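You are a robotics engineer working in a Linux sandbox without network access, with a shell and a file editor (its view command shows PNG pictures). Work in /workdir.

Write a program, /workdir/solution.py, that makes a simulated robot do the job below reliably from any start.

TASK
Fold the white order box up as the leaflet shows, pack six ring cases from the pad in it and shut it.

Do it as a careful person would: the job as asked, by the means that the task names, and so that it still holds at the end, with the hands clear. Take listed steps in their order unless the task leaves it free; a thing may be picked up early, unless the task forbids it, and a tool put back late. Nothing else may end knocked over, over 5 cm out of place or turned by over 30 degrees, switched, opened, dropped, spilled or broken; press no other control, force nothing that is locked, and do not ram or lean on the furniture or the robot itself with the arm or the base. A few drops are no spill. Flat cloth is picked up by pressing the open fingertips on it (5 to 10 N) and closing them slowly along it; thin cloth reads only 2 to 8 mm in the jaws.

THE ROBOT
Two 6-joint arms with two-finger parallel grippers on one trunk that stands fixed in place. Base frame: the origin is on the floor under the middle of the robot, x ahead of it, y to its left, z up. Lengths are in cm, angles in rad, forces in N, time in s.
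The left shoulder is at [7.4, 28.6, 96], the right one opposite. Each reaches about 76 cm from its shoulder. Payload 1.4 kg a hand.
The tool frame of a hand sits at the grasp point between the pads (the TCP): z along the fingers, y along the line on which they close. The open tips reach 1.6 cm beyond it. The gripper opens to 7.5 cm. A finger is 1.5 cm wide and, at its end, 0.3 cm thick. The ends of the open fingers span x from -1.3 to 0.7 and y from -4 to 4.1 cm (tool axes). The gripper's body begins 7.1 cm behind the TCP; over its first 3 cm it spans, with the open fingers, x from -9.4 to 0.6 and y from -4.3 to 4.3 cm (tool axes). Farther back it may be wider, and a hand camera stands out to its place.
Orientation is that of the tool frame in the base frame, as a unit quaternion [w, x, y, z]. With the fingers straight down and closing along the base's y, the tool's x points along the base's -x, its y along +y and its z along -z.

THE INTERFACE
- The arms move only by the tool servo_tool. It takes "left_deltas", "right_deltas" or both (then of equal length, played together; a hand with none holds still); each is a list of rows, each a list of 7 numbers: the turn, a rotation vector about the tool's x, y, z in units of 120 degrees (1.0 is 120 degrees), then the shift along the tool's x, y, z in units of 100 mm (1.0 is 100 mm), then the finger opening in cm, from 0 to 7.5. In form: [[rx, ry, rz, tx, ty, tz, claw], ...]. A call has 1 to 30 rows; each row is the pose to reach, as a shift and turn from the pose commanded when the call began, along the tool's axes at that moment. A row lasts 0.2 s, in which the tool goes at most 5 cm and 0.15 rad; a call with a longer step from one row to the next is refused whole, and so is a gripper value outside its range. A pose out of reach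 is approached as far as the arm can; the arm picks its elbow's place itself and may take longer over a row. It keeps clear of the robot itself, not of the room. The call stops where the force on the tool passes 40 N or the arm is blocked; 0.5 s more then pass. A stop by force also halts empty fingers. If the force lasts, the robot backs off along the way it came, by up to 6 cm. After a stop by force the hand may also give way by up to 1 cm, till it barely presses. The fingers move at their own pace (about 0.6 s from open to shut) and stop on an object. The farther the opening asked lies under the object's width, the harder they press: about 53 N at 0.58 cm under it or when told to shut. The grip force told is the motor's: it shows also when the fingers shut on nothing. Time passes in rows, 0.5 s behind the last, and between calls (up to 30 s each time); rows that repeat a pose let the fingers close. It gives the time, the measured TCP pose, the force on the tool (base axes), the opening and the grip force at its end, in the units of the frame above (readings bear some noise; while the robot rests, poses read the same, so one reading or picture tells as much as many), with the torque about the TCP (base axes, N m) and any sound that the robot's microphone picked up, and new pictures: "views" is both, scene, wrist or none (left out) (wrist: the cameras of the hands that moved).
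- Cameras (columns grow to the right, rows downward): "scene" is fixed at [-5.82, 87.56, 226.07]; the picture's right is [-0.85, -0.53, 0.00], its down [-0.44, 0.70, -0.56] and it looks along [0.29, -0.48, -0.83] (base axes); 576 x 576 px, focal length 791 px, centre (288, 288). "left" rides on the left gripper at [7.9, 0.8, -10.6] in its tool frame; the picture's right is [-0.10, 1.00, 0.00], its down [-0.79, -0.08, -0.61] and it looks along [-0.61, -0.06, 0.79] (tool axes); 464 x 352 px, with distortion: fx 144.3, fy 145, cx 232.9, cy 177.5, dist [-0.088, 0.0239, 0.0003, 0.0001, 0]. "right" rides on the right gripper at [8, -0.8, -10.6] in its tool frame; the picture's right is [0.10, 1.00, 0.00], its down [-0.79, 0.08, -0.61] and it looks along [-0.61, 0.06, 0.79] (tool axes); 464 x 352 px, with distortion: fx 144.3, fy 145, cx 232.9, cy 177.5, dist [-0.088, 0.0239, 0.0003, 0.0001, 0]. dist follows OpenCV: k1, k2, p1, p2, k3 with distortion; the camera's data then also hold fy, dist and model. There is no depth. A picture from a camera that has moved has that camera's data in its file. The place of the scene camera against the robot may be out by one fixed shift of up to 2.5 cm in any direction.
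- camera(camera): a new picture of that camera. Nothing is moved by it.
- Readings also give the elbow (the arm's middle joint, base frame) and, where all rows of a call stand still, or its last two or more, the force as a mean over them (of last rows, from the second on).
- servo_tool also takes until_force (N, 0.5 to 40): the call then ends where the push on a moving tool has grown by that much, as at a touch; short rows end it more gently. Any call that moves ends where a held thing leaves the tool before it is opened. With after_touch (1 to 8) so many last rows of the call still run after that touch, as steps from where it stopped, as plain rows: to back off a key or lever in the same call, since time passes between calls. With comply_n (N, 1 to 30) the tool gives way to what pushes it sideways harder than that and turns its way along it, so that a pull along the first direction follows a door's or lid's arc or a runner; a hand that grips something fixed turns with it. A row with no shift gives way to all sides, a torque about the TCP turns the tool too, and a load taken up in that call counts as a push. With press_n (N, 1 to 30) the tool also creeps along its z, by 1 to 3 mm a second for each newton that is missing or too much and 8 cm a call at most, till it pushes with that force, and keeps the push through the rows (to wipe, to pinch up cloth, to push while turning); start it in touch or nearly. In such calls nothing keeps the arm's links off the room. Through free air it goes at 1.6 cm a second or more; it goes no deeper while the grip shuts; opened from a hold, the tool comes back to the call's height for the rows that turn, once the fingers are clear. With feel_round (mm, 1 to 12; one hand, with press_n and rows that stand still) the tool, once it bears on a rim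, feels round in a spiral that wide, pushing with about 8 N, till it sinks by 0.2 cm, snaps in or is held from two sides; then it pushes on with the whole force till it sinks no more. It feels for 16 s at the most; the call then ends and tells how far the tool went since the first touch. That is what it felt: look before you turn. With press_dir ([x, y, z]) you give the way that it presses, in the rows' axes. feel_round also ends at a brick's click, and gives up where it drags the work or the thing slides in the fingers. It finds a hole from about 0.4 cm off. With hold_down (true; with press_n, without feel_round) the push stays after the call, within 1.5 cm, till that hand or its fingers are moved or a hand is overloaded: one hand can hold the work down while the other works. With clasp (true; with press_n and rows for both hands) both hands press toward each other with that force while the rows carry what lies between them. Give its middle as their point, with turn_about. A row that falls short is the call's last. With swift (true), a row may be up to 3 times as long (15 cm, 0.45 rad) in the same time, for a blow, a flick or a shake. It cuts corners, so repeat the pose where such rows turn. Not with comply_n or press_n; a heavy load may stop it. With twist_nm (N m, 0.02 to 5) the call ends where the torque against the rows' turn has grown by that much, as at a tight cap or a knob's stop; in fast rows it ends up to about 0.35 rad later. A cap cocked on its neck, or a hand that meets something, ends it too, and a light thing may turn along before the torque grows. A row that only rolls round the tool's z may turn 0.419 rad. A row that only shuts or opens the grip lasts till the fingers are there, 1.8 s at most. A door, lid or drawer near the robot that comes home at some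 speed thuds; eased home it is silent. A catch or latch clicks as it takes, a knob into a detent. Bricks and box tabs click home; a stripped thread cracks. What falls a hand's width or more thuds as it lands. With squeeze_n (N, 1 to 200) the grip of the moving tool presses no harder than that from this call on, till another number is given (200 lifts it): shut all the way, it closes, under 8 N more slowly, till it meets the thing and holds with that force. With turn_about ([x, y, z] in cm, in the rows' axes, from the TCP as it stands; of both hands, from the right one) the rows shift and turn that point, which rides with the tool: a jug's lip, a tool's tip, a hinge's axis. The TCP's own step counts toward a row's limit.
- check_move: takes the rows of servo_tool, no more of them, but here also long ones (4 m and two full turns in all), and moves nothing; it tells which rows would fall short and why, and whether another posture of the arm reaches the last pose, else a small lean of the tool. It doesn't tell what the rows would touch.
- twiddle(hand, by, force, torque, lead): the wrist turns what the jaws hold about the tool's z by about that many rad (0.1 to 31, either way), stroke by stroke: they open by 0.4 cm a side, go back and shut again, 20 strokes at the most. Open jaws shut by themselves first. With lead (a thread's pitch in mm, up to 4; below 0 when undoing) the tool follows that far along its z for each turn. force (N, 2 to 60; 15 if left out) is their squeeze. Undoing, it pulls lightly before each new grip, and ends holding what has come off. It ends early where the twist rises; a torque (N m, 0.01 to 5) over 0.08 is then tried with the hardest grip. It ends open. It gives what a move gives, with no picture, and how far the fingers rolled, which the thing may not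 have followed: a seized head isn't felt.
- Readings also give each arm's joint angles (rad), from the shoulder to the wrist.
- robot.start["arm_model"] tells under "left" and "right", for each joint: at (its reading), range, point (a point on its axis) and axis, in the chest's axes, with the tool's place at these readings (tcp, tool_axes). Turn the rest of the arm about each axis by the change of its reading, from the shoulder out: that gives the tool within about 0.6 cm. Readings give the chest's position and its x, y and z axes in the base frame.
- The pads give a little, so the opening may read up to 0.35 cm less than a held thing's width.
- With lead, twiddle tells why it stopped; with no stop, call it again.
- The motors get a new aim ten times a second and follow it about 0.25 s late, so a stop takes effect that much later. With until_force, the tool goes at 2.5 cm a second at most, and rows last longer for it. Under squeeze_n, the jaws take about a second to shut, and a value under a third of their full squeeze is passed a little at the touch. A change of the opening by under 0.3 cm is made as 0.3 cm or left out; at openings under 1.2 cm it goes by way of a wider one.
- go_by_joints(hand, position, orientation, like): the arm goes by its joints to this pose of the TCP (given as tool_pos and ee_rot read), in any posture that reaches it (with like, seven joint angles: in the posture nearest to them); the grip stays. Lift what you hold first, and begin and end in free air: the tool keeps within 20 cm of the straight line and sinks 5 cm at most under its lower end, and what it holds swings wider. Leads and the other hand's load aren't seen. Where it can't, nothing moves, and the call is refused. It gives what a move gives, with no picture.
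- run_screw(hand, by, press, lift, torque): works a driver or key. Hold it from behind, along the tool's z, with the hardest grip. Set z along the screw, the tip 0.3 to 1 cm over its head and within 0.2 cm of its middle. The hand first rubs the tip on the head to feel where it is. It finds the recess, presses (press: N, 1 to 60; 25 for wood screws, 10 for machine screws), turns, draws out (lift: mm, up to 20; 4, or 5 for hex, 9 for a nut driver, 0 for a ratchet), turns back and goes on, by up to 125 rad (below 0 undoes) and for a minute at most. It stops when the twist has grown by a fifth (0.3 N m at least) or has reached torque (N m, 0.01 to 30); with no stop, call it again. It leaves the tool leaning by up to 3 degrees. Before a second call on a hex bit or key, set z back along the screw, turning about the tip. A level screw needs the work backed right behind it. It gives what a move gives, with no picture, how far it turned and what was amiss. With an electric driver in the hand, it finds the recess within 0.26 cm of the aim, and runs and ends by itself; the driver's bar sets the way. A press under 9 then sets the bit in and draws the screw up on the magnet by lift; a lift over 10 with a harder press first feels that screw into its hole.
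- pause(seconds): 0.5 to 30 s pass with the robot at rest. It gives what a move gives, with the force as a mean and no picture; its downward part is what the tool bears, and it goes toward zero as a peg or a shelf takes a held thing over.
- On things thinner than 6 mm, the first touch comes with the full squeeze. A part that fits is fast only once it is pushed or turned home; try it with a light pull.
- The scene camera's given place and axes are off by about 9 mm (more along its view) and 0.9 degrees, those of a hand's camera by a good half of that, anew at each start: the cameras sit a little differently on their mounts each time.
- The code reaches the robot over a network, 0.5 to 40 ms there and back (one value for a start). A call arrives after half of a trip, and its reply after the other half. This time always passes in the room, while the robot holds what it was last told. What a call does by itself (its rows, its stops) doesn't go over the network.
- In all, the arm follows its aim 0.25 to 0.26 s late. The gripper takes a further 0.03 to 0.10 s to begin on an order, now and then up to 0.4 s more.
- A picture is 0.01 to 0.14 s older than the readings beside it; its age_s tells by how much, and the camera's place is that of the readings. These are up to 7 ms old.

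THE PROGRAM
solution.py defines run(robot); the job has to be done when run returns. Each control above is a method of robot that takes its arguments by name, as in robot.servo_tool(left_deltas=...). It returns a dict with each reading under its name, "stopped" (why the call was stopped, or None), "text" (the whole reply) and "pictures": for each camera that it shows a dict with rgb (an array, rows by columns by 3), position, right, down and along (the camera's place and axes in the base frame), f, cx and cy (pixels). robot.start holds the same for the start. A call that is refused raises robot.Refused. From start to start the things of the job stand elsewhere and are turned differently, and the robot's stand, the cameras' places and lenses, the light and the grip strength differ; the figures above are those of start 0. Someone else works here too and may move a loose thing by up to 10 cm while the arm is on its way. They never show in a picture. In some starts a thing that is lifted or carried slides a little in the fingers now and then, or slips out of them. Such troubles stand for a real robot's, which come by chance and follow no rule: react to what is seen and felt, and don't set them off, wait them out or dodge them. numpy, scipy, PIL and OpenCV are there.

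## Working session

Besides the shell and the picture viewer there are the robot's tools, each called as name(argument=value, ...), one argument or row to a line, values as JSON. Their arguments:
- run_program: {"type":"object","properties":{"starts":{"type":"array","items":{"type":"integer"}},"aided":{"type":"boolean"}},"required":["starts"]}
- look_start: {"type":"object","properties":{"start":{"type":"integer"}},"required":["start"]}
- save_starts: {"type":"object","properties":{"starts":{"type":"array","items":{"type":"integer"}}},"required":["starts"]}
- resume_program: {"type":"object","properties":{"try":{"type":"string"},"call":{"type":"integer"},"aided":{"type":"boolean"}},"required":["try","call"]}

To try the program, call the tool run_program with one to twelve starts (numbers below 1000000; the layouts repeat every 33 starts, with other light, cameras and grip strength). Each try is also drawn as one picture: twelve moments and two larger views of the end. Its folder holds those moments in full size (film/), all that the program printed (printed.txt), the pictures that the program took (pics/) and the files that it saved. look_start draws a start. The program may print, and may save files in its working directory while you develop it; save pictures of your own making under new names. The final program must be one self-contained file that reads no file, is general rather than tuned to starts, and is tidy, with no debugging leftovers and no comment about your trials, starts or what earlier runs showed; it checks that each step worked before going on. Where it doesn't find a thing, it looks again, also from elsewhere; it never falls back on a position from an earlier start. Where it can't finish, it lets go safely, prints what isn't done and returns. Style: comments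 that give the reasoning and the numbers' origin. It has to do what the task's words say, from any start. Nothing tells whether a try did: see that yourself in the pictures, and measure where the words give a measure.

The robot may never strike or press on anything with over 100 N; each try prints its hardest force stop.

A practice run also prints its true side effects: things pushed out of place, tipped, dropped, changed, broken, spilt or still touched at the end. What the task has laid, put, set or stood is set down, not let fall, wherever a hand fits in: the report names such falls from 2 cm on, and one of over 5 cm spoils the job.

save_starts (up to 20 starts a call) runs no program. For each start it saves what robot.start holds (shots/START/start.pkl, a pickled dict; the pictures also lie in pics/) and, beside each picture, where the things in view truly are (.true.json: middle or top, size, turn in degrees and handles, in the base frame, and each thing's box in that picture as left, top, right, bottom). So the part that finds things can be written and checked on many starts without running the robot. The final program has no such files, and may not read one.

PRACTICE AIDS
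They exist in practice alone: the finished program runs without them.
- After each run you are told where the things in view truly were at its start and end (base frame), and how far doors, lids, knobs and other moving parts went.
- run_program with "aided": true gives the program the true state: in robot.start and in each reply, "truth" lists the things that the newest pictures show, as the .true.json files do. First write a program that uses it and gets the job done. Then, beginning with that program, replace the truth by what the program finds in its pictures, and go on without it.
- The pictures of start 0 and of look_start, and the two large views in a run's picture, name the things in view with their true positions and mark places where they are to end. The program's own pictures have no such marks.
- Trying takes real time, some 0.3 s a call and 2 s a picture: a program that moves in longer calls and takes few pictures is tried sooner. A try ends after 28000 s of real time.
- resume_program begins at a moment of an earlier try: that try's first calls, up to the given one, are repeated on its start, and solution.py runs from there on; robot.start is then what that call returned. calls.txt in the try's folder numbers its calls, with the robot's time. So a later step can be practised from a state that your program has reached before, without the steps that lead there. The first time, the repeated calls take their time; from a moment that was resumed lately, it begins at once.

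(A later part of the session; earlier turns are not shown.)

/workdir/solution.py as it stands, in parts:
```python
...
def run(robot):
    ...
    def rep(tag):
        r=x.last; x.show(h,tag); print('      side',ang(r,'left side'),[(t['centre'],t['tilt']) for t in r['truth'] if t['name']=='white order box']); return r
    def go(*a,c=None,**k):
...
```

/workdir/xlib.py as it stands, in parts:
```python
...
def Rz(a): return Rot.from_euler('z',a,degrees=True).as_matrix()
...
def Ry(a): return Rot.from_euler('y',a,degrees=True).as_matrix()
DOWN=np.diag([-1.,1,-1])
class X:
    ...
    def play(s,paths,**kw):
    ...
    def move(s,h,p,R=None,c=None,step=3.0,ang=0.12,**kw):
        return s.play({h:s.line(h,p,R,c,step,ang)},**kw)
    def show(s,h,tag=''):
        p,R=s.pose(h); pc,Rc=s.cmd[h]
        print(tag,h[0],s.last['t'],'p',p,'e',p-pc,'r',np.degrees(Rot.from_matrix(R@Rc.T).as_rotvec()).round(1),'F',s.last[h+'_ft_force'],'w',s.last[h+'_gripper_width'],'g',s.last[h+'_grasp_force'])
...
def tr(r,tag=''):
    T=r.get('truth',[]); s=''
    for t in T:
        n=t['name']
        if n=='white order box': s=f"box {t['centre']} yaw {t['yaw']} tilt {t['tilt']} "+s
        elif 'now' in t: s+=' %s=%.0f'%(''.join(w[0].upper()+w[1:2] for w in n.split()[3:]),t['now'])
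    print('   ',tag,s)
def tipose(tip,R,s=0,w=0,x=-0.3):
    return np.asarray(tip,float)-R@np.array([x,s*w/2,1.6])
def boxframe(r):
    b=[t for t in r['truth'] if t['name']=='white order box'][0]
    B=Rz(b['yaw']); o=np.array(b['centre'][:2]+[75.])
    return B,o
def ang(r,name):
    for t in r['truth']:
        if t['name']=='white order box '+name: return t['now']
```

```bash
cd /workdir
cat > exp4.py <<'E'
def run(robot):
    x=X(robot); r=robot.camera(camera='scene'); B,o=boxframe(r)
    W=lambda *p:o+B@np.array(p,float)
    h='left'
    def P(tipx,z,al,w,c=None):
        R=B@Ry(al)@Rz(-90)@DOWN
        return (tipose(W(tipx,0,z),R,1,w),R,w if c is None else c)
    def rep(tag):
        r=x.last; x.show(h,tag); print('      side',ang(r,'left side'),[(t['centre'],t['tilt']) for t in r['truth'] if t['name']=='white order box']); return r
    def go(*a,c=None,**k):
        p,R,w=P(*a); r=x.move(h,p,R,w if c is None else c,**k); return rep(' '.join('%.1f'%v for v in a))
    pz=-5.5
    for k in range(3):
        B,o=boxframe(x.last); th=ang(x.last,'left side'); w0=2+4.9*np.cos(np.radians(th))
        go(-8.15,2,-2,7.5)
        go(-8.15,pz,-2,7.5,step=.7)
        go(-8.15,pz,-2,w0,c=0,squeeze_n=8)
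        for a,w in((10,6.6),(22,6.3),(32,5.9)):
            go(-8.15,pz-a/20,a,w+w0-6.9,c=0,ang=.07)
            if ang(x.last,'left side')<th+5: break
        if ang(x.last,'left side')>60: break
        go(-8.15,pz-1,a,w,c=7.5); go(-8.15,2,0,7.5)
    robot.camera(camera='scene');robot.camera(camera='left')
    if ang(x.last,'left side')<60: return
    go(-8.4,-3,0,5,c=7.5); go(-8.4,1,0,7.5); B,o=boxframe(x.last); go(-9.8,1,0,7.5); go(-9.8,-2,0,7.5,step=1)
    for w in(5,4,3,2,1): go(-9.8,-2,0,w,squeeze_n=200)
    go(-9.9,-2,0,0.3,c=0,views='both',squeeze_n=25)
    for al in(0,10,20,30,36):
        B,o=boxframe(x.last)
        go(-9.9,-1.5,al,0.3,c=0,step=1)
        go(-9.9,-1.5,0,0.3,c=0,step=1)
        go(-9,1,0,4,step=2)
        print('REST',al,ang(robot.pause(seconds=1),'left side'),ang(robot.pause(seconds=3),'left side'))
        go(-9.9,-1.5,0,0.3,c=0,step=.5)
    go(-9,1,0,7.5,step=2)
    go(-8.4,8,0,7.5,views='both')
E
cat xlib.py exp4.py > solution.py
```

```text
(no output)
```

resume_program(
  try="runs/008_start11",
  call=1,
  aided=true,
)

```text
start 11: the program ran to its end; ended at 35 s after 26 calls; force stops 3, the hardest at 40 N; side effects: none; picture: runs/012_start11/film.png
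truly, at the start (base frame, cm): white order box middle [46.7, 11.7, 75.1], turned 11.0 degrees; ring case middle [47.0, -24.7, 76.9], turned -17.0 degrees; white order box inside top [46.6, 11.8, 75.3], turned 11.0 degrees; ring case middle [44.4, -32.8, 76.9], turned -22.0 degrees; ring case middle [49.6, -16.6, 76.9], turned -14.0 degrees; ring case middle [42.0, -14.2, 76.9], turned -21.0 degrees; ring case middle [36.8, -30.4, 76.9], turned -15.0 degrees; ring case middle [39.4, -22.3, 76.9], turned -13.0 degrees; white order box left front ear middle [36.4, -1.3, 75.1], turned to -0.0 degrees (shut 90.0, open 0.0); white order box left side middle [34.3, 9.2, 75.1], turned to 0.0 degrees (shut 90.0, open 0.0); white order box left back ear middle [32.2, 19.6, 75.1], turned to 0.0 degrees (shut 90.0, open 0.0); white order box front wall middle [48.7, 1.3, 75.1], turned to -0.0 degrees (shut 90.0, open 0.0); white order box wall top middle [49.3, -1.5, 75.1], turned to 0.0 degrees (shut 90.0, open 0.0); white order box inner wall middle [49.8, -4.2, 75.1], turned to 0.0 degrees (shut 90.0, open 0.0); pad middle [43.2, -23.5, 75.3], turned -18.0 degrees; white order box back wall middle [44.6, 22.1, 75.1], turned to -0.0 degrees (shut 90.0, open 0.0)
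truly, at the end (base frame, cm): white order box middle [46.1, 11.3, 75.1], turned 11.0 degrees; ring case middle [47.0, -24.7, 76.9], turned -17.0 degrees; white order box inside top [46.0, 11.5, 75.3], turned 11.0 degrees; ring case middle [44.4, -32.8, 76.9], turned -22.0 degrees; ring case middle [49.6, -16.6, 76.9], turned -14.0 degrees; ring case middle [42.0, -14.2, 76.9], turned -21.0 degrees; ring case middle [36.8, -30.4, 76.9], turned -15.0 degrees; ring case middle [39.4, -22.3, 76.9], turned -13.0 degrees; white order box left side middle [33.8, 9.0, 76.1], turned to 22.6 degrees (shut 90.0, open 0.0); white order box left back ear middle [31.9, 19.3, 76.1], turned to 0.1 degrees (shut 90.0, open 0.0); white order box left front ear middle [35.9, -1.6, 76.1], turned to 0.0 degrees (shut 90.0, open 0.0); white order box back wall middle [44.0, 21.7, 75.2], turned to 0.1 degrees (shut 90.0, open 0.0); white order box front wall middle [48.1, 0.9, 75.2], turned to 0.3 degrees (shut 90.0, open 0.0); white order box wall top middle [48.6, -1.9, 75.2], turned to -0.0 degrees (shut 90.0, open 0.0); white order box left lid wing middle [30.7, 29.8, 75.2], turned to 0.1 degrees (shut 90.0, open 0.0); white order box inner wall middle [49.1, -4.5, 75.2], turned to -0.0 degrees (shut 90.0, open 0.0)
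truly, parts that move: white order box left front ear turns from 90 (shut) to 0 (open) degrees: -0 at the start, -0 to -0 on the way, 0 at the end; white order box left side turns from 90 (shut) to 0 (open) degrees: 0 at the start, 0 to 51.2 on the way, 22.6 at the end; white order box left back ear turns from 90 (shut) to 0 (open) degrees: 0 at the start, 0 to 0.1 on the way, 0.1 at the end; white order box front wall turns from 90 (shut) to 0 (open) degrees: -0 at the start, -0 to 0.3 on the way, 0.3 at the end; white order box wall top turns from 90 (shut) to 0 (open) degrees: 0 at the start, 0 to 0 on the way, -0 at the end; white order box inner wall turns from 90 (shut) to 0 (open) degrees: 0 at the start, 0 to 0 on the way, -0 at the end; white order box back wall turns from 90 (shut) to 0 (open) degrees: -0 at the start, -0 to 0.2 on the way, 0.1 at the end; white order box left lid wing turns from 90 (shut) to 0 (open) degrees: 0 at the start, 0 to 0.1 on the way, 0.1 at the end
mit at 40 N (the readings are from after the stop); the commanded pose is now the measured one []
-8.2 -5.5 -2.0 6.9 l 17.0 p [34.72  9.61 76.94] e [0. 0. 0.] r [0. 0. 0.] F [-0.3, -0.4, 1.5] w 7.16 g 0.1
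      side 2.2 [([46.4, 11.5, 75.1], 0)]
-8.2 -6.0 10.0 6.6 l 18.1 p [35.22  9.47 77.1 ] e [-0.31 -0.3   5.95] r [ 2.6 -0.5 -0.2] F [-8.0, 0.1, 31.0] w 6.55 g 18.7
      side 16.6 [([46.5, 11.5, 75.1], 0)]
-8.2 -6.6 22.0 6.3 l 20.0 p [36.72  9.69 77.25] e [ 0.56 -0.21  6.19] r [ 1.2 -0.2  1.3] F [1.3, -0.1, 26.6] w 4.0 g 0.0
      side 6.8 [([46.4, 11.5, 75.1], 0)]
-8.2 -7.1 32.0 5.9 l 22.3 p [38.07  9.86 76.43] e [ 1.25 -0.16  5.61] r [-0.3 -0.6  2. ] F [9.1, -0.6, 20.7] w 0.0 g 26.3
      side 6.8 [([45.9, 11.2, 75.1], 0)]
-8.2 -6.5 32.0 5.9 l 23.0 p [35.47  9.24 78.58] e [-1.35 -0.78  7.16] r [0.1 5.6 3.2] F [-0.6, 0.3, 24.1] w 7.38 g 0.1
      side 6.8 [([45.9, 11.2, 75.1], 0)]
-8.2 2.0 0.0 7.5 l 24.5 p [34.33  9.76 77.43] e [-0.43  0.14 -1.17] r [0.  1.5 0.3] F [1.4, -1.6, -1.2] w 7.49 g 0.0
      side 6.8 [([45.9, 11.2, 75.1], 0)]
-8.2 2.0 -2.0 7.5 l 25.2 p [34.06  9.13 77.49] e [-0.05 -0.08 -0.98] r [-0.3  0.6  0.3] F [-0.5, 1.0, 0.3] w 7.49 g 0.0
      side 6.8 [([45.9, 11.2, 75.1], 0)]
-8.2 -5.5 -2.0 7.5 l 27.9 p [34.21  9.03 76.19] e [ 0.1  -0.18  5.22] r [1.1 0.5 0.3] F [-4.1, 1.2, 34.9] w 7.49 g 0.0
      side 6.8 [([45.9, 11.2, 75.1], 0)]
STOP stopped in row 1 (left hand): the force on the tool passed its limit at 40 N (the readings are from after the stop); the commanded pose is now the measured one []
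-8.2 -5.5 -2.0 6.9 l 28.7 p [34.03  9.2  76.97] e [0. 0. 0.] r [0. 0. 0.] F [0.1, -0.5, 0.2] w 7.16 g 0.1
      side 7.1 [([45.7, 11.2, 75.1], 0)]
-8.2 -6.0 10.0 6.6 l 29.8 p [34.68  8.95 77.1 ] e [-0.26 -0.43  5.95] r [ 2.3 -0.3 -0.4] F [-7.2, -0.5, 30.8] w 6.59 g 9.2
      side 23.0 [([45.8, 11.2, 75.1], 0)]
-8.2 -6.6 22.0 6.3 l 31.5 p [35.27  9.16 77.69] e [-0.31 -0.34  6.63] r [ 1.1  1.1 -0. ] F [-2.0, 0.4, 28.7] w 6.16 g 5.7
      side 41.9 [([45.8, 11.2, 75.1], 0)]
-8.2 -7.1 32.0 5.9 l 32.6 p [35.52  9.31 77.92] e [-0.71 -0.32  7.11] r [0.6 3.7 1.7] F [2.4, -1.1, 23.9] w 5.29 g 2.4
      side 51.2 [([46.0, 11.3, 75.1], 0)]
-8.2 -6.5 32.0 5.9 l 33.3 p [34.87  9.09 78.57] e [-1.35 -0.53  7.15] r [0.6 5.7 3.3] F [3.4, -2.6, 24.0] w 7.34 g 0.0
      side 22.6 [([46.0, 11.3, 75.1], 0)]
-8.2 2.0 0.0 7.5 l 34.8 p [33.9   9.51 77.52] e [-0.26  0.29 -1.08] r [0.1 1.2 0.4] F [3.1, -1.2, -0.6] w 7.49 g 0.0
      side 22.6 [([46.1, 11.3, 75.1], 0)]
```

```bash
cd /workdir; cat $(ls -d runs/* | tail -1)/printed.txt | sed -z 's/\n      side/ side/g' | sed 's/ r \[[^]]*\]//; s/ p \[[^]]*\]//' | head -34
```

```text
-8.2 2.0 -2.0 7.5 l 3.7 e [-0.13  0.2  -0.04] F [-0.1, 0.0, 0.5] w 7.49 g 0.0 side 0.0 [([46.7, 11.7, 75.1], 0)]
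-8.2 -5.5 -2.0 7.5 l 6.4 e [-0.21  0.15  5.25] F [-6.9, 0.7, 32.8] w 7.45 g 0.1 side 0.0 [([46.7, 11.7, 75.1], 0)]
STOP stopped in row 1 (left hand): the force on the tool passed its limit at 40 N (the readings are from after the stop); the commanded pose is now the measured one []
-8.2 -5.5 -2.0 6.9 l 7.2 e [0. 0. 0.] F [-0.6, -0.3, 0.6] w 7.16 g 0.0 side 0.1 [([46.6, 11.7, 75.2], 0)]
-8.2 -6.0 10.0 6.6 l 8.8 e [-0.43 -0.04  5.98] F [-6.2, -2.7, 31.4] w 6.48 g 5.8 side 15.3 [([46.6, 11.7, 75.1], 0)]
-8.2 -6.6 22.0 6.3 l 10.5 e [ 0.33 -0.04  6.23] F [1.3, -1.5, 25.6] w 3.96 g 0.1 side 1.7 [([46.5, 11.6, 75.1], 0)]
-8.2 -6.5 22.0 6.3 l 11.4 e [-0.88 -0.26  6.89] F [0.5, -1.6, 27.1] w 7.34 g 0.0 side 1.8 [([46.5, 11.6, 75.1], 0)]
-8.2 2.0 0.0 7.5 l 12.8 e [-0.1   0.03 -1.02] F [3.2, -2.3, -1.0] w 7.49 g 0.0 side 1.8 [([46.5, 11.6, 75.1], 0)]
-8.2 2.0 -2.0 7.5 l 13.5 e [ 0.07 -0.12 -0.84] F [3.3, -2.3, -1.3] w 7.49 g 0.0 side 1.8 [([46.5, 11.6, 75.1], 0)]
-8.2 -5.5 -2.0 7.5 l 16.3 e [ 0.11 -0.1   5.2 ] F [-5.5, 1.5, 35.9] w 7.45 g 0.0 side 1.8 [([46.5, 11.6, 75.1], 0)]
STOP stopped in row 1 (left hand): the force on the tool passed its limit at 40 N (the readings are from after the stop); the commanded pose is now the measured one []
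-8.2 -5.5 -2.0 6.9 l 17.0 e [0. 0. 0.] F [-0.3, -0.4, 1.5] w 7.16 g 0.1 side 2.2 [([46.4, 11.5, 75.1], 0)]
-8.2 -6.0 10.0 6.6 l 18.1 e [-0.31 -0.3   5.95] F [-8.0, 0.1, 31.0] w 6.55 g 18.7 side 16.6 [([46.5, 11.5, 75.1], 0)]
-8.2 -6.6 22.0 6.3 l 20.0 e [ 0.56 -0.21  6.19] F [1.3, -0.1, 26.6] w 4.0 g 0.0 side 6.8 [([46.4, 11.5, 75.1], 0)]
-8.2 -7.1 32.0 5.9 l 22.3 e [ 1.25 -0.16  5.61] F [9.1, -0.6, 20.7] w 0.0 g 26.3 side 6.8 [([45.9, 11.2, 75.1], 0)]
-8.2 -6.5 32.0 5.9 l 23.0 e [-1.35 -0.78  7.16] F [-0.6, 0.3, 24.1] w 7.38 g 0.1 side 6.8 [([45.9, 11.2, 75.1], 0)]
-8.2 2.0 0.0 7.5 l 24.5 e [-0.43  0.14 -1.17] F [1.4, -1.6, -1.2] w 7.49 g 0.0 side 6.8 [([45.9, 11.2, 75.1], 0)]
-8.2 2.0 -2.0 7.5 l 25.2 e [-0.05 -0.08 -0.98] F [-0.5, 1.0, 0.3] w 7.49 g 0.0 side 6.8 [([45.9, 11.2, 75.1], 0)]
-8.2 -5.5 -2.0 7.5 l 27.9 e [ 0.1  -0.18  5.22] F [-4.1, 1.2, 34.9] w 7.49 g 0.0 side 6.8 [([45.9, 11.2, 75.1], 0)]
STOP stopped in row 1 (left hand): the force on the tool passed its limit at 40 N (the readings are from after the stop); the commanded pose is now the measured one []
-8.2 -5.5 -2.0 6.9 l 28.7 e [0. 0. 0.] F [0.1, -0.5, 0.2] w 7.16 g 0.1 side 7.1 [([45.7, 11.2, 75.1], 0)]
-8.2 -6.0 10.0 6.6 l 29.8 e [-0.26 -0.43  5.95] F [-7.2, -0.5, 30.8] w 6.59 g 9.2 side 23.0 [([45.8, 11.2, 75.1], 0)]
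-8.2 -6.6 22.0 6.3 l 31.5 e [-0.31 -0.34  6.63] F [-2.0, 0.4, 28.7] w 6.16 g 5.7 side 41.9 [([45.8, 11.2, 75.1], 0)]
-8.2 -7.1 32.0 5.9 l 32.6 e [-0.71 -0.32  7.11] F [2.4, -1.1, 23.9] w 5.29 g 2.4 side 51.2 [([46.0, 11.3, 75.1], 0)]
-8.2 -6.5 32.0 5.9 l 33.3 e [-1.35 -0.53  7.15] F [3.4, -2.6, 24.0] w 7.34 g 0.0 side 22.6 [([46.0, 11.3, 75.1], 0)]
-8.2 2.0 0.0 7.5 l 34.8 e [-0.26  0.29 -1.08] F [3.1, -1.2, -0.6] w 7.49 g 0.0 side 22.6 [([46.1, 11.3, 75.1], 0)]
```

```bash
cd /workdir; cat > exp4.py <<'E'
def run(robot):
    x=X(robot); r=robot.camera(camera='scene'); B,o=boxframe(r)
    x.cmd['left']=(x.cmd['left'][0]+[0,0,.7],x.cmd['left'][1])
    W=lambda *p:o+B@np.array(p,float)
    h='left'
    def P(tipx,z,al,w,c=None):
        R=B@Ry(al)@Rz(-90)@DOWN
        return (tipose(W(tipx,0,z),R,1,w),R,w if c is None else c)
    def rep(tag):
        r=x.last; x.show(h,tag); print('      side',ang(r,'left side'),[(t['centre'],t['tilt']) for t in r['truth'] if t['name']=='white order box']); return r
    def go(*a,c=None,**k):
        p,R,w=P(*a); r=x.move(h,p,R,w if c is None else c,**k); return rep(' '.join('%.1f'%v for v in a))
    pz=-3
    go(-8,2,-2,7.5)
    go(-8,pz,-2,7.5,step=.7)
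    go(-8,pz,-2,6.8,c=0,squeeze_n=8)
    for a,w in((10,6.4),(20,6.1),(28,5.7),(30,5),(25,4),(15,2.5),(5,1)):
        go(-8,pz-a/20,a,w,c=0,ang=.07)
    if ang(x.last,'left side')<60: return
    go(-9.9,-2,0,0.3,c=0,views='both',squeeze_n=25)
    for al in(0,12,24,36):
        go(-9.9,-1.5,al,0.3,c=0,step=1)
        go(-9.9,-1.5,0,0.3,c=0,step=1)
        go(-9.9,-1.5,0,0.3,c=0,step=1)
        x.play({h:[P(-9.8,-1.5,0,w) for w in(1,2,3,4,5,6)]}); rep('open')
        print('REST',al,ang(robot.pause(seconds=3),'left side'))
        x.play({h:[P(-9.8,-1.5,a,w) for a,w in((3,5),(8,4.5),(14,4),(18,3.5),(18,3),(14,2),(8,1),(2,0))]}); rep('close')
        B,o=boxframe(x.last)
    go(-9,1,0,7.5,step=2)
    go(-8.4,8,0,7.5,views='both')
E
cat xlib.py exp4.py > solution.py
```

```text
(no output)
```

resume_program(
  try="runs/012_start11",
  call=26,
  aided=true,
)

```text
start 11: the program ran to its end; ended at 46 s after 11 calls; force stops 3, the hardest at 40 N; side effects: order box left side is still touched; picture: runs/013_start11/film.png
truly, at the start (base frame, cm): white order box middle [46.7, 11.7, 75.1], turned 11.0 degrees; ring case middle [47.0, -24.7, 76.9], turned -17.0 degrees; white order box inside top [46.6, 11.8, 75.3], turned 11.0 degrees; ring case middle [44.4, -32.8, 76.9], turned -22.0 degrees; ring case middle [49.6, -16.6, 76.9], turned -14.0 degrees; ring case middle [42.0, -14.2, 76.9], turned -21.0 degrees; ring case middle [36.8, -30.4, 76.9], turned -15.0 degrees; ring case middle [39.4, -22.3, 76.9], turned -13.0 degrees; white order box left front ear middle [36.4, -1.3, 75.1], turned to -0.0 degrees (shut 90.0, open 0.0); white order box left side middle [34.3, 9.2, 75.1], turned to 0.0 degrees (shut 90.0, open 0.0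); white order box left back ear middle [32.2, 19.6, 75.1], turned to 0.0 degrees (shut 90.0, open 0.0); white order box front wall middle [48.7, 1.3, 75.1], turned to -0.0 degrees (shut 90.0, open 0.0); white order box wall top middle [49.3, -1.5, 75.1], turned to 0.0 degrees (shut 90.0, open 0.0); white order box inner wall middle [49.8, -4.2, 75.1], turned to 0.0 degrees (shut 90.0, open 0.0); pad middle [43.2, -23.5, 75.3], turned -18.0 degrees; white order box back wall middle [44.6, 22.1, 75.1], turned to -0.0 degrees (shut 90.0, open 0.0)
truly, at the end (base frame, cm): white order box middle [47.0, 11.6, 75.2], turned 12.0 degrees; ring case middle [47.0, -24.7, 76.9], turned -17.0 degrees; white order box inside top [46.9, 11.7, 75.3], turned 12.0 degrees; ring case middle [44.4, -32.8, 76.9], turned -22.0 degrees; ring case middle [49.6, -16.6, 76.9], turned -14.0 degrees; ring case middle [42.0, -14.2, 76.9], turned -21.0 degrees; ring case middle [36.8, -30.4, 76.9], turned -15.0 degrees; ring case middle [39.4, -22.3, 76.9], turned -13.0 degrees; white order box left side middle [35.1, 9.1, 76.6], turned to 35.2 degrees (shut 90.0, open 0.0); white order box left back ear middle [32.9, 19.4, 76.6], turned to 0.1 degrees (shut 90.0, open 0.0); white order box left front ear middle [37.3, -1.5, 76.6], turned to 0.0 degrees (shut 90.0, open 0.0); white order box back wall middle [44.8, 22.0, 75.2], turned to 0.1 degrees (shut 90.0, open 0.0); white order box front wall middle [49.2, 1.2, 75.2], turned to 0.4 degrees (shut 90.0, open 0.0); white order box wall top middle [49.8, -1.5, 75.2], turned to -0.0 degrees (shut 90.0, open 0.0); white order box inner wall middle [50.3, -4.2, 75.2], turned to -0.0 degrees (shut 90.0, open 0.0); white order box left lid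 wing middle [31.3, 29.8, 75.2], turned to 0.1 degrees (shut 90.0, open 0.0)
truly, parts that move: white order box left front ear turns from 90 (shut) to 0 (open) degrees: -0 at the start, -0 to -0 on the way, 0 at the end; white order box left side turns from 90 (shut) to 0 (open) degrees: 0 at the start, 0 to 56.3 on the way, 35.2 at the end; white order box left back ear turns from 90 (shut) to 0 (open) degrees: 0 at the start, 0 to 0.1 on the way, 0.1 at the end; white order box front wall turns from 90 (shut) to 0 (open) degrees: -0 at the start, -0 to 0.4 on the way, 0.4 at the end; white order box wall top turns from 90 (shut) to 0 (open) degrees: 0 at the start, 0 to 0 on the way, -0 at the end; white order box inner wall turns from 90 (shut) to 0 (open) degrees: 0 at the start, 0 to 0 on the way, -0 at the end; white order box back wall turns from 90 (shut) to 0 (open) degrees: -0 at the start, -0 to 0.2 on the way, 0.1 at the end; white order box left lid wing turns from 90 (shut) to 0 (open) degrees: 0 at the start, 0 to 0.1 on the way, 0.1 at the end
-8.0 2.0 -2.0 7.5 l 35.6 p [34.7   9.1  77.98] e [ 0.24 -0.24 -0.49] r [-0.7 -0.9 -0.3] F [2.5, -2.2, -1.4] w 7.49 g 0.0
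      side 22.6 [([46.1, 11.3, 75.1], 0)]
-8.0 -3.0 -2.0 7.5 l 37.7 p [34.95  8.8  76.72] e [ 0.49 -0.54  3.25] r [-0.9 -1.3 -0.4] F [-1.7, 1.0, 21.7] w 7.49 g 0.0
      side 22.6 [([46.1, 11.3, 75.1], 0)]
-8.0 -3.0 -2.0 6.8 l 39.0 p [34.92  8.91 76.67] e [ 0.12 -0.5   3.19] r [-0.6 -0.7 -0.1] F [-4.4, 1.2, 20.3] w 6.98 g 5.7
      side 22.6 [([46.0, 11.3, 75.1], 0)]
-8.0 -3.5 10.0 6.4 l 40.1 p [35.32  8.97 77.22] e [-0.05 -0.55  3.59] r [ 0.8 -1.4 -0.5] F [-5.4, 0.2, 17.3] w 6.41 g 7.4
      side 40.0 [([46.0, 11.3, 75.1], 0)]
-8.0 -4.0 20.0 6.1 l 41.2 p [35.82  9.11 77.66] e [-0.09 -0.52  4.11] r [ 0.2 -0.3 -0.1] F [-3.4, 0.9, 16.9] w 5.69 g 3.3
      side 55.7 [([46.1, 11.3, 75.1], 0)]
-8.0 -4.4 28.0 5.7 l 42.3 p [35.84  9.06 77.71] e [-0.62 -0.67  4.36] r [0.2 1.7 0.5] F [-4.0, 0.9, 16.9] w 4.25 g 6.1
      side 53.5 [([47.0, 11.6, 75.1], 0)]
-8.0 -4.5 30.0 5.0 l 43.0 p [35.98  9.11 77.74] e [-0.87 -0.7   4.6 ] r [-0.1  2.3  0.7] F [-2.2, 0.9, 14.7] w 4.25 g 6.4
      side 56.3 [([47.0, 11.6, 75.1], 0)]
-8.0 -4.2 25.0 4.0 l 44.0 p [35.88  9.08 77.66] e [-1.19 -0.77  4.61] r [-0.8  4.   1.2] F [2.0, -2.3, 18.0] w 4.25 g 5.5
      side 53.5 [([47.0, 11.6, 75.1], 0)]
-8.0 -3.8 15.0 2.5 l 45.1 p [35.54  9.   77.49] e [-1.87 -0.92  4.37] r [-0.9  4.8  1.1] F [-0.2, -4.0, 17.9] w 4.25 g 5.9
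      side 44.3 [([47.0, 11.6, 75.1], 0)]
-8.0 -3.2 5.0 1.0 l 46.2 p [35.24  8.93 77.25] e [-2.6  -1.07  3.86] r [-0.8  5.8  1.1] F [-3.9, -4.6, 20.6] w 4.25 g 5.6
      side 35.2 [([47.0, 11.6, 75.2], 0)]
```

```bash
cd /workdir; cat $(ls -d runs/* | tail -1)/printed.txt | sed -z 's/\n      side/ side/g' | sed 's/ r \[[^]]*\]//; s/ p \[[^]]*\]//' | head -24
```

```text
-8.0 2.0 -2.0 7.5 l 35.6 e [ 0.24 -0.24 -0.49] F [2.5, -2.2, -1.4] w 7.49 g 0.0 side 22.6 [([46.1, 11.3, 75.1], 0)]
-8.0 -3.0 -2.0 7.5 l 37.7 e [ 0.49 -0.54  3.25] F [-1.7, 1.0, 21.7] w 7.49 g 0.0 side 22.6 [([46.1, 11.3, 75.1], 0)]
-8.0 -3.0 -2.0 6.8 l 39.0 e [ 0.12 -0.5   3.19] F [-4.4, 1.2, 20.3] w 6.98 g 5.7 side 22.6 [([46.0, 11.3, 75.1], 0)]
-8.0 -3.5 10.0 6.4 l 40.1 e [-0.05 -0.55  3.59] F [-5.4, 0.2, 17.3] w 6.41 g 7.4 side 40.0 [([46.0, 11.3, 75.1], 0)]
-8.0 -4.0 20.0 6.1 l 41.2 e [-0.09 -0.52  4.11] F [-3.4, 0.9, 16.9] w 5.69 g 3.3 side 55.7 [([46.1, 11.3, 75.1], 0)]
-8.0 -4.4 28.0 5.7 l 42.3 e [-0.62 -0.67  4.36] F [-4.0, 0.9, 16.9] w 4.25 g 6.1 side 53.5 [([47.0, 11.6, 75.1], 0)]
-8.0 -4.5 30.0 5.0 l 43.0 e [-0.87 -0.7   4.6 ] F [-2.2, 0.9, 14.7] w 4.25 g 6.4 side 56.3 [([47.0, 11.6, 75.1], 0)]
-8.0 -4.2 25.0 4.0 l 44.0 e [-1.19 -0.77  4.61] F [2.0, -2.3, 18.0] w 4.25 g 5.5 side 53.5 [([47.0, 11.6, 75.1], 0)]
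-8.0 -3.8 15.0 2.5 l 45.1 e [-1.87 -0.92  4.37] F [-0.2, -4.0, 17.9] w 4.25 g 5.9 side 44.3 [([47.0, 11.6, 75.1], 0)]
-8.0 -3.2 5.0 1.0 l 46.2 e [-2.6  -1.07  3.86] F [-3.9, -4.6, 20.6] w 4.25 g 5.6 side 35.2 [([47.0, 11.6, 75.2], 0)]
```

```bash
cd /workdir && ls && cat xlib.py
```

```text
exp1.py
exp2.py
exp3.py
exp4.py
pics
runs
sheet.py
shots
solution.py
start0
t1.py
tmp
tools.py
vis.py
xlib.py
import numpy as np, cv2, pickle, time
from scipy.spatial.transform import Rotation as Rot
np.set_printoptions(precision=2, suppress=True, linewidth=200)
def q2R(q): return Rot.from_quat([q[1],q[2],q[3],q[0]]).as_matrix()
def R2q(R):
    q=Rot.from_matrix(R).as_quat(); return [float(q[3]),float(q[0]),float(q[1]),float(q[2])]
def unit(v):
    v=np.asarray(v,float); return v/np.linalg.norm(v)
def frame(z,y=None,x=None):
    z=unit(z)
    if y is not None:
        y=np.asarray(y,float); y=unit(y-z*(y@z)); x=np.cross(y,z)
    else:
        x=np.asarray(x,float); x=unit(x-z*(x@z)); y=np.cross(z,x)
    return np.column_stack([x,y,z])
def Rz(a): return Rot.from_euler('z',a,degrees=True).as_matrix()
def Rx(a): return Rot.from_euler('x',a,degrees=True).as_matrix()
def Ry(a): return Rot.from_euler('y',a,degrees=True).as_matrix()
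DOWN=np.diag([-1.,1,-1])
class X:
    def __init__(s,robot):
        s.r=robot; s.last=robot.start
        s.cmd={h:(np.array(s.last[h+'_tool_pos']),q2R(s.last[h+'_ee_rot'])) for h in('left','right')}
        s.claw={h:min(7.5,s.last[h+'_gripper_width']) for h in('left','right')}
    def pose(s,h): return np.array(s.last[h+'_tool_pos']),q2R(s.last[h+'_ee_rot'])
    def rows(s,h,path,n=None):
        p0,R0=s.cmd[h]; out=[]
        for p,R,c in path:
            out.append(list(Rot.from_matrix(R0.T@R).as_rotvec()/np.radians(120))+list(R0.T@(p-p0)/10)+[c])
        return [[float(v) for v in r] for r in out]
    def line(s,h,p,R=None,c=None,step=3.0,ang=0.12,n=None):
        p0,R0=s.cmd[h]; R=R0 if R is None else R; c=s.claw[h] if c is None else c; p=np.asarray(p,float)
        rv=Rot.from_matrix(R0.T@R).as_rotvec()
        n=n or int(max(1,np.ceil(np.linalg.norm(p-p0)/step),np.ceil(np.linalg.norm(rv)/ang)))
        return [(p0+(p-p0)*k/n,R0@Rot.from_rotvec(rv*k/n).as_matrix(),c) for k in range(1,n+1)]
    def play(s,paths,**kw):
        n=max(len(p) for p in paths.values())
        for h,p in paths.items():
            m=min(margin(h,a,b) for a,b,_ in p)
            if m<0: print('WARNING margin',h,m)
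        for i in range(0,n,30):
            a={}
            for h,p in paths.items():
                seg=(p+[p[-1]]*(n-len(p)))[i:i+30]
                a[h+'_deltas']=s.rows(h,seg); 
                s._n=getattr(s,'_n',{}); s._n[h]=seg[-1]
            k=dict(kw)
            if i+30<n: k.pop('views',None)
            s.last=s.r.servo_tool(**a,**k)
            for h in paths:
                s.cmd[h]=s._n[h][:2]; s.claw[h]=s._n[h][2]
            short=[l for l in s.last['text'].split('\n') if 'out of reach' in l]
            if s.last['stopped'] or short:
                print('STOP',s.last['stopped'],short)
                for h in paths: s.cmd[h]=s.pose(h)
                break
        return s.last
    def move(s,h,p,R=None,c=None,step=3.0,ang=0.12,**kw):
        return s.play({h:s.line(h,p,R,c,step,ang)},**kw)
    def show(s,h,tag=''):
        p,R=s.pose(h); pc,Rc=s.cmd[h]
        print(tag,h[0],s.last['t'],'p',p,'e',p-pc,'r',np.degrees(Rot.from_matrix(R@Rc.T).as_rotvec()).round(1),'F',s.last[h+'_ft_force'],'w',s.last[h+'_gripper_width'],'g',s.last[h+'_grasp_force'])
QLO=np.array([-2.583,-1.536,0.035,-1.536,0.035,-2.059]); QHI=np.array([3.019,2.059,3.054,1.536,3.107,2.059])
def ik(h,p,R):
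    sg=1 if h=='right' else -1
    W=p-4.4*R[:,0]-16.64*R[:,2]-np.array([6,-30*sg,96.])
    az=np.arctan2(W[1],W[0]); er=np.array([np.cos(az),np.sin(az),0]); et=np.array([-er[1],er[0],0])
    z=R[:,2]; ph=np.arctan2(z@er,z[2])%(2*np.pi)
    d=er*np.sin(ph)+np.array([0,0,1.])*np.cos(ph)
    P=W-7.4*d; r=P@er-2.0; hgt=P[2]; D=np.hypot(r,hgt); a,b=26.4,25.23
    c=(D*D-a*a-b*b)/(2*a*b)
    if abs(c)>1: return None
    e=np.arccos(c); q2=np.arctan2(r,hgt)-np.arctan2(b*np.sin(e),a+b*np.cos(e)); q4=e+0.2402; q5=ph-q2-q4
    lat=np.arcsin(np.clip(z@et,-1,1)); q6=np.pi/2+sg*lat*Q6S
    n=np.cross(d,et)
    x0=-n if n@er*0+1 else n
    x0=np.cross(et,d); y0=np.cross(z,x0)
    q7=sg*np.arctan2(R[:,0]@y0,R[:,0]@x0)
    return np.array([sg*az,q2,q4,q5,q6,q7])
Q6S=-1
def margin(h,p,R):
    q=ik(h,np.asarray(p,float),R)
    if q is None: return -1
    return min((q-QLO).min(),(QHI-q).min(),q[2]-0.45)
def tr(r,tag=''):
    T=r.get('truth',[]); s=''
    for t in T:
        n=t['name']
        if n=='white order box': s=f"box {t['centre']} yaw {t['yaw']} tilt {t['tilt']} "+s
        elif 'now' in t: s+=' %s=%.0f'%(''.join(w[0].upper()+w[1:2] for w in n.split()[3:]),t['now'])
    print('   ',tag,s)
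def tipose(tip,R,s=0,w=0,x=-0.3):
    return np.asarray(tip,float)-R@np.array([x,s*w/2,1.6])
def boxframe(r):
    b=[t for t in r['truth'] if t['name']=='white order box'][0]
    B=Rz(b['yaw']); o=np.array(b['centre'][:2]+[75.])
    return B,o
def ang(r,name):
    for t in r['truth']:
        if t['name']=='white order box '+name: return t['now']
```

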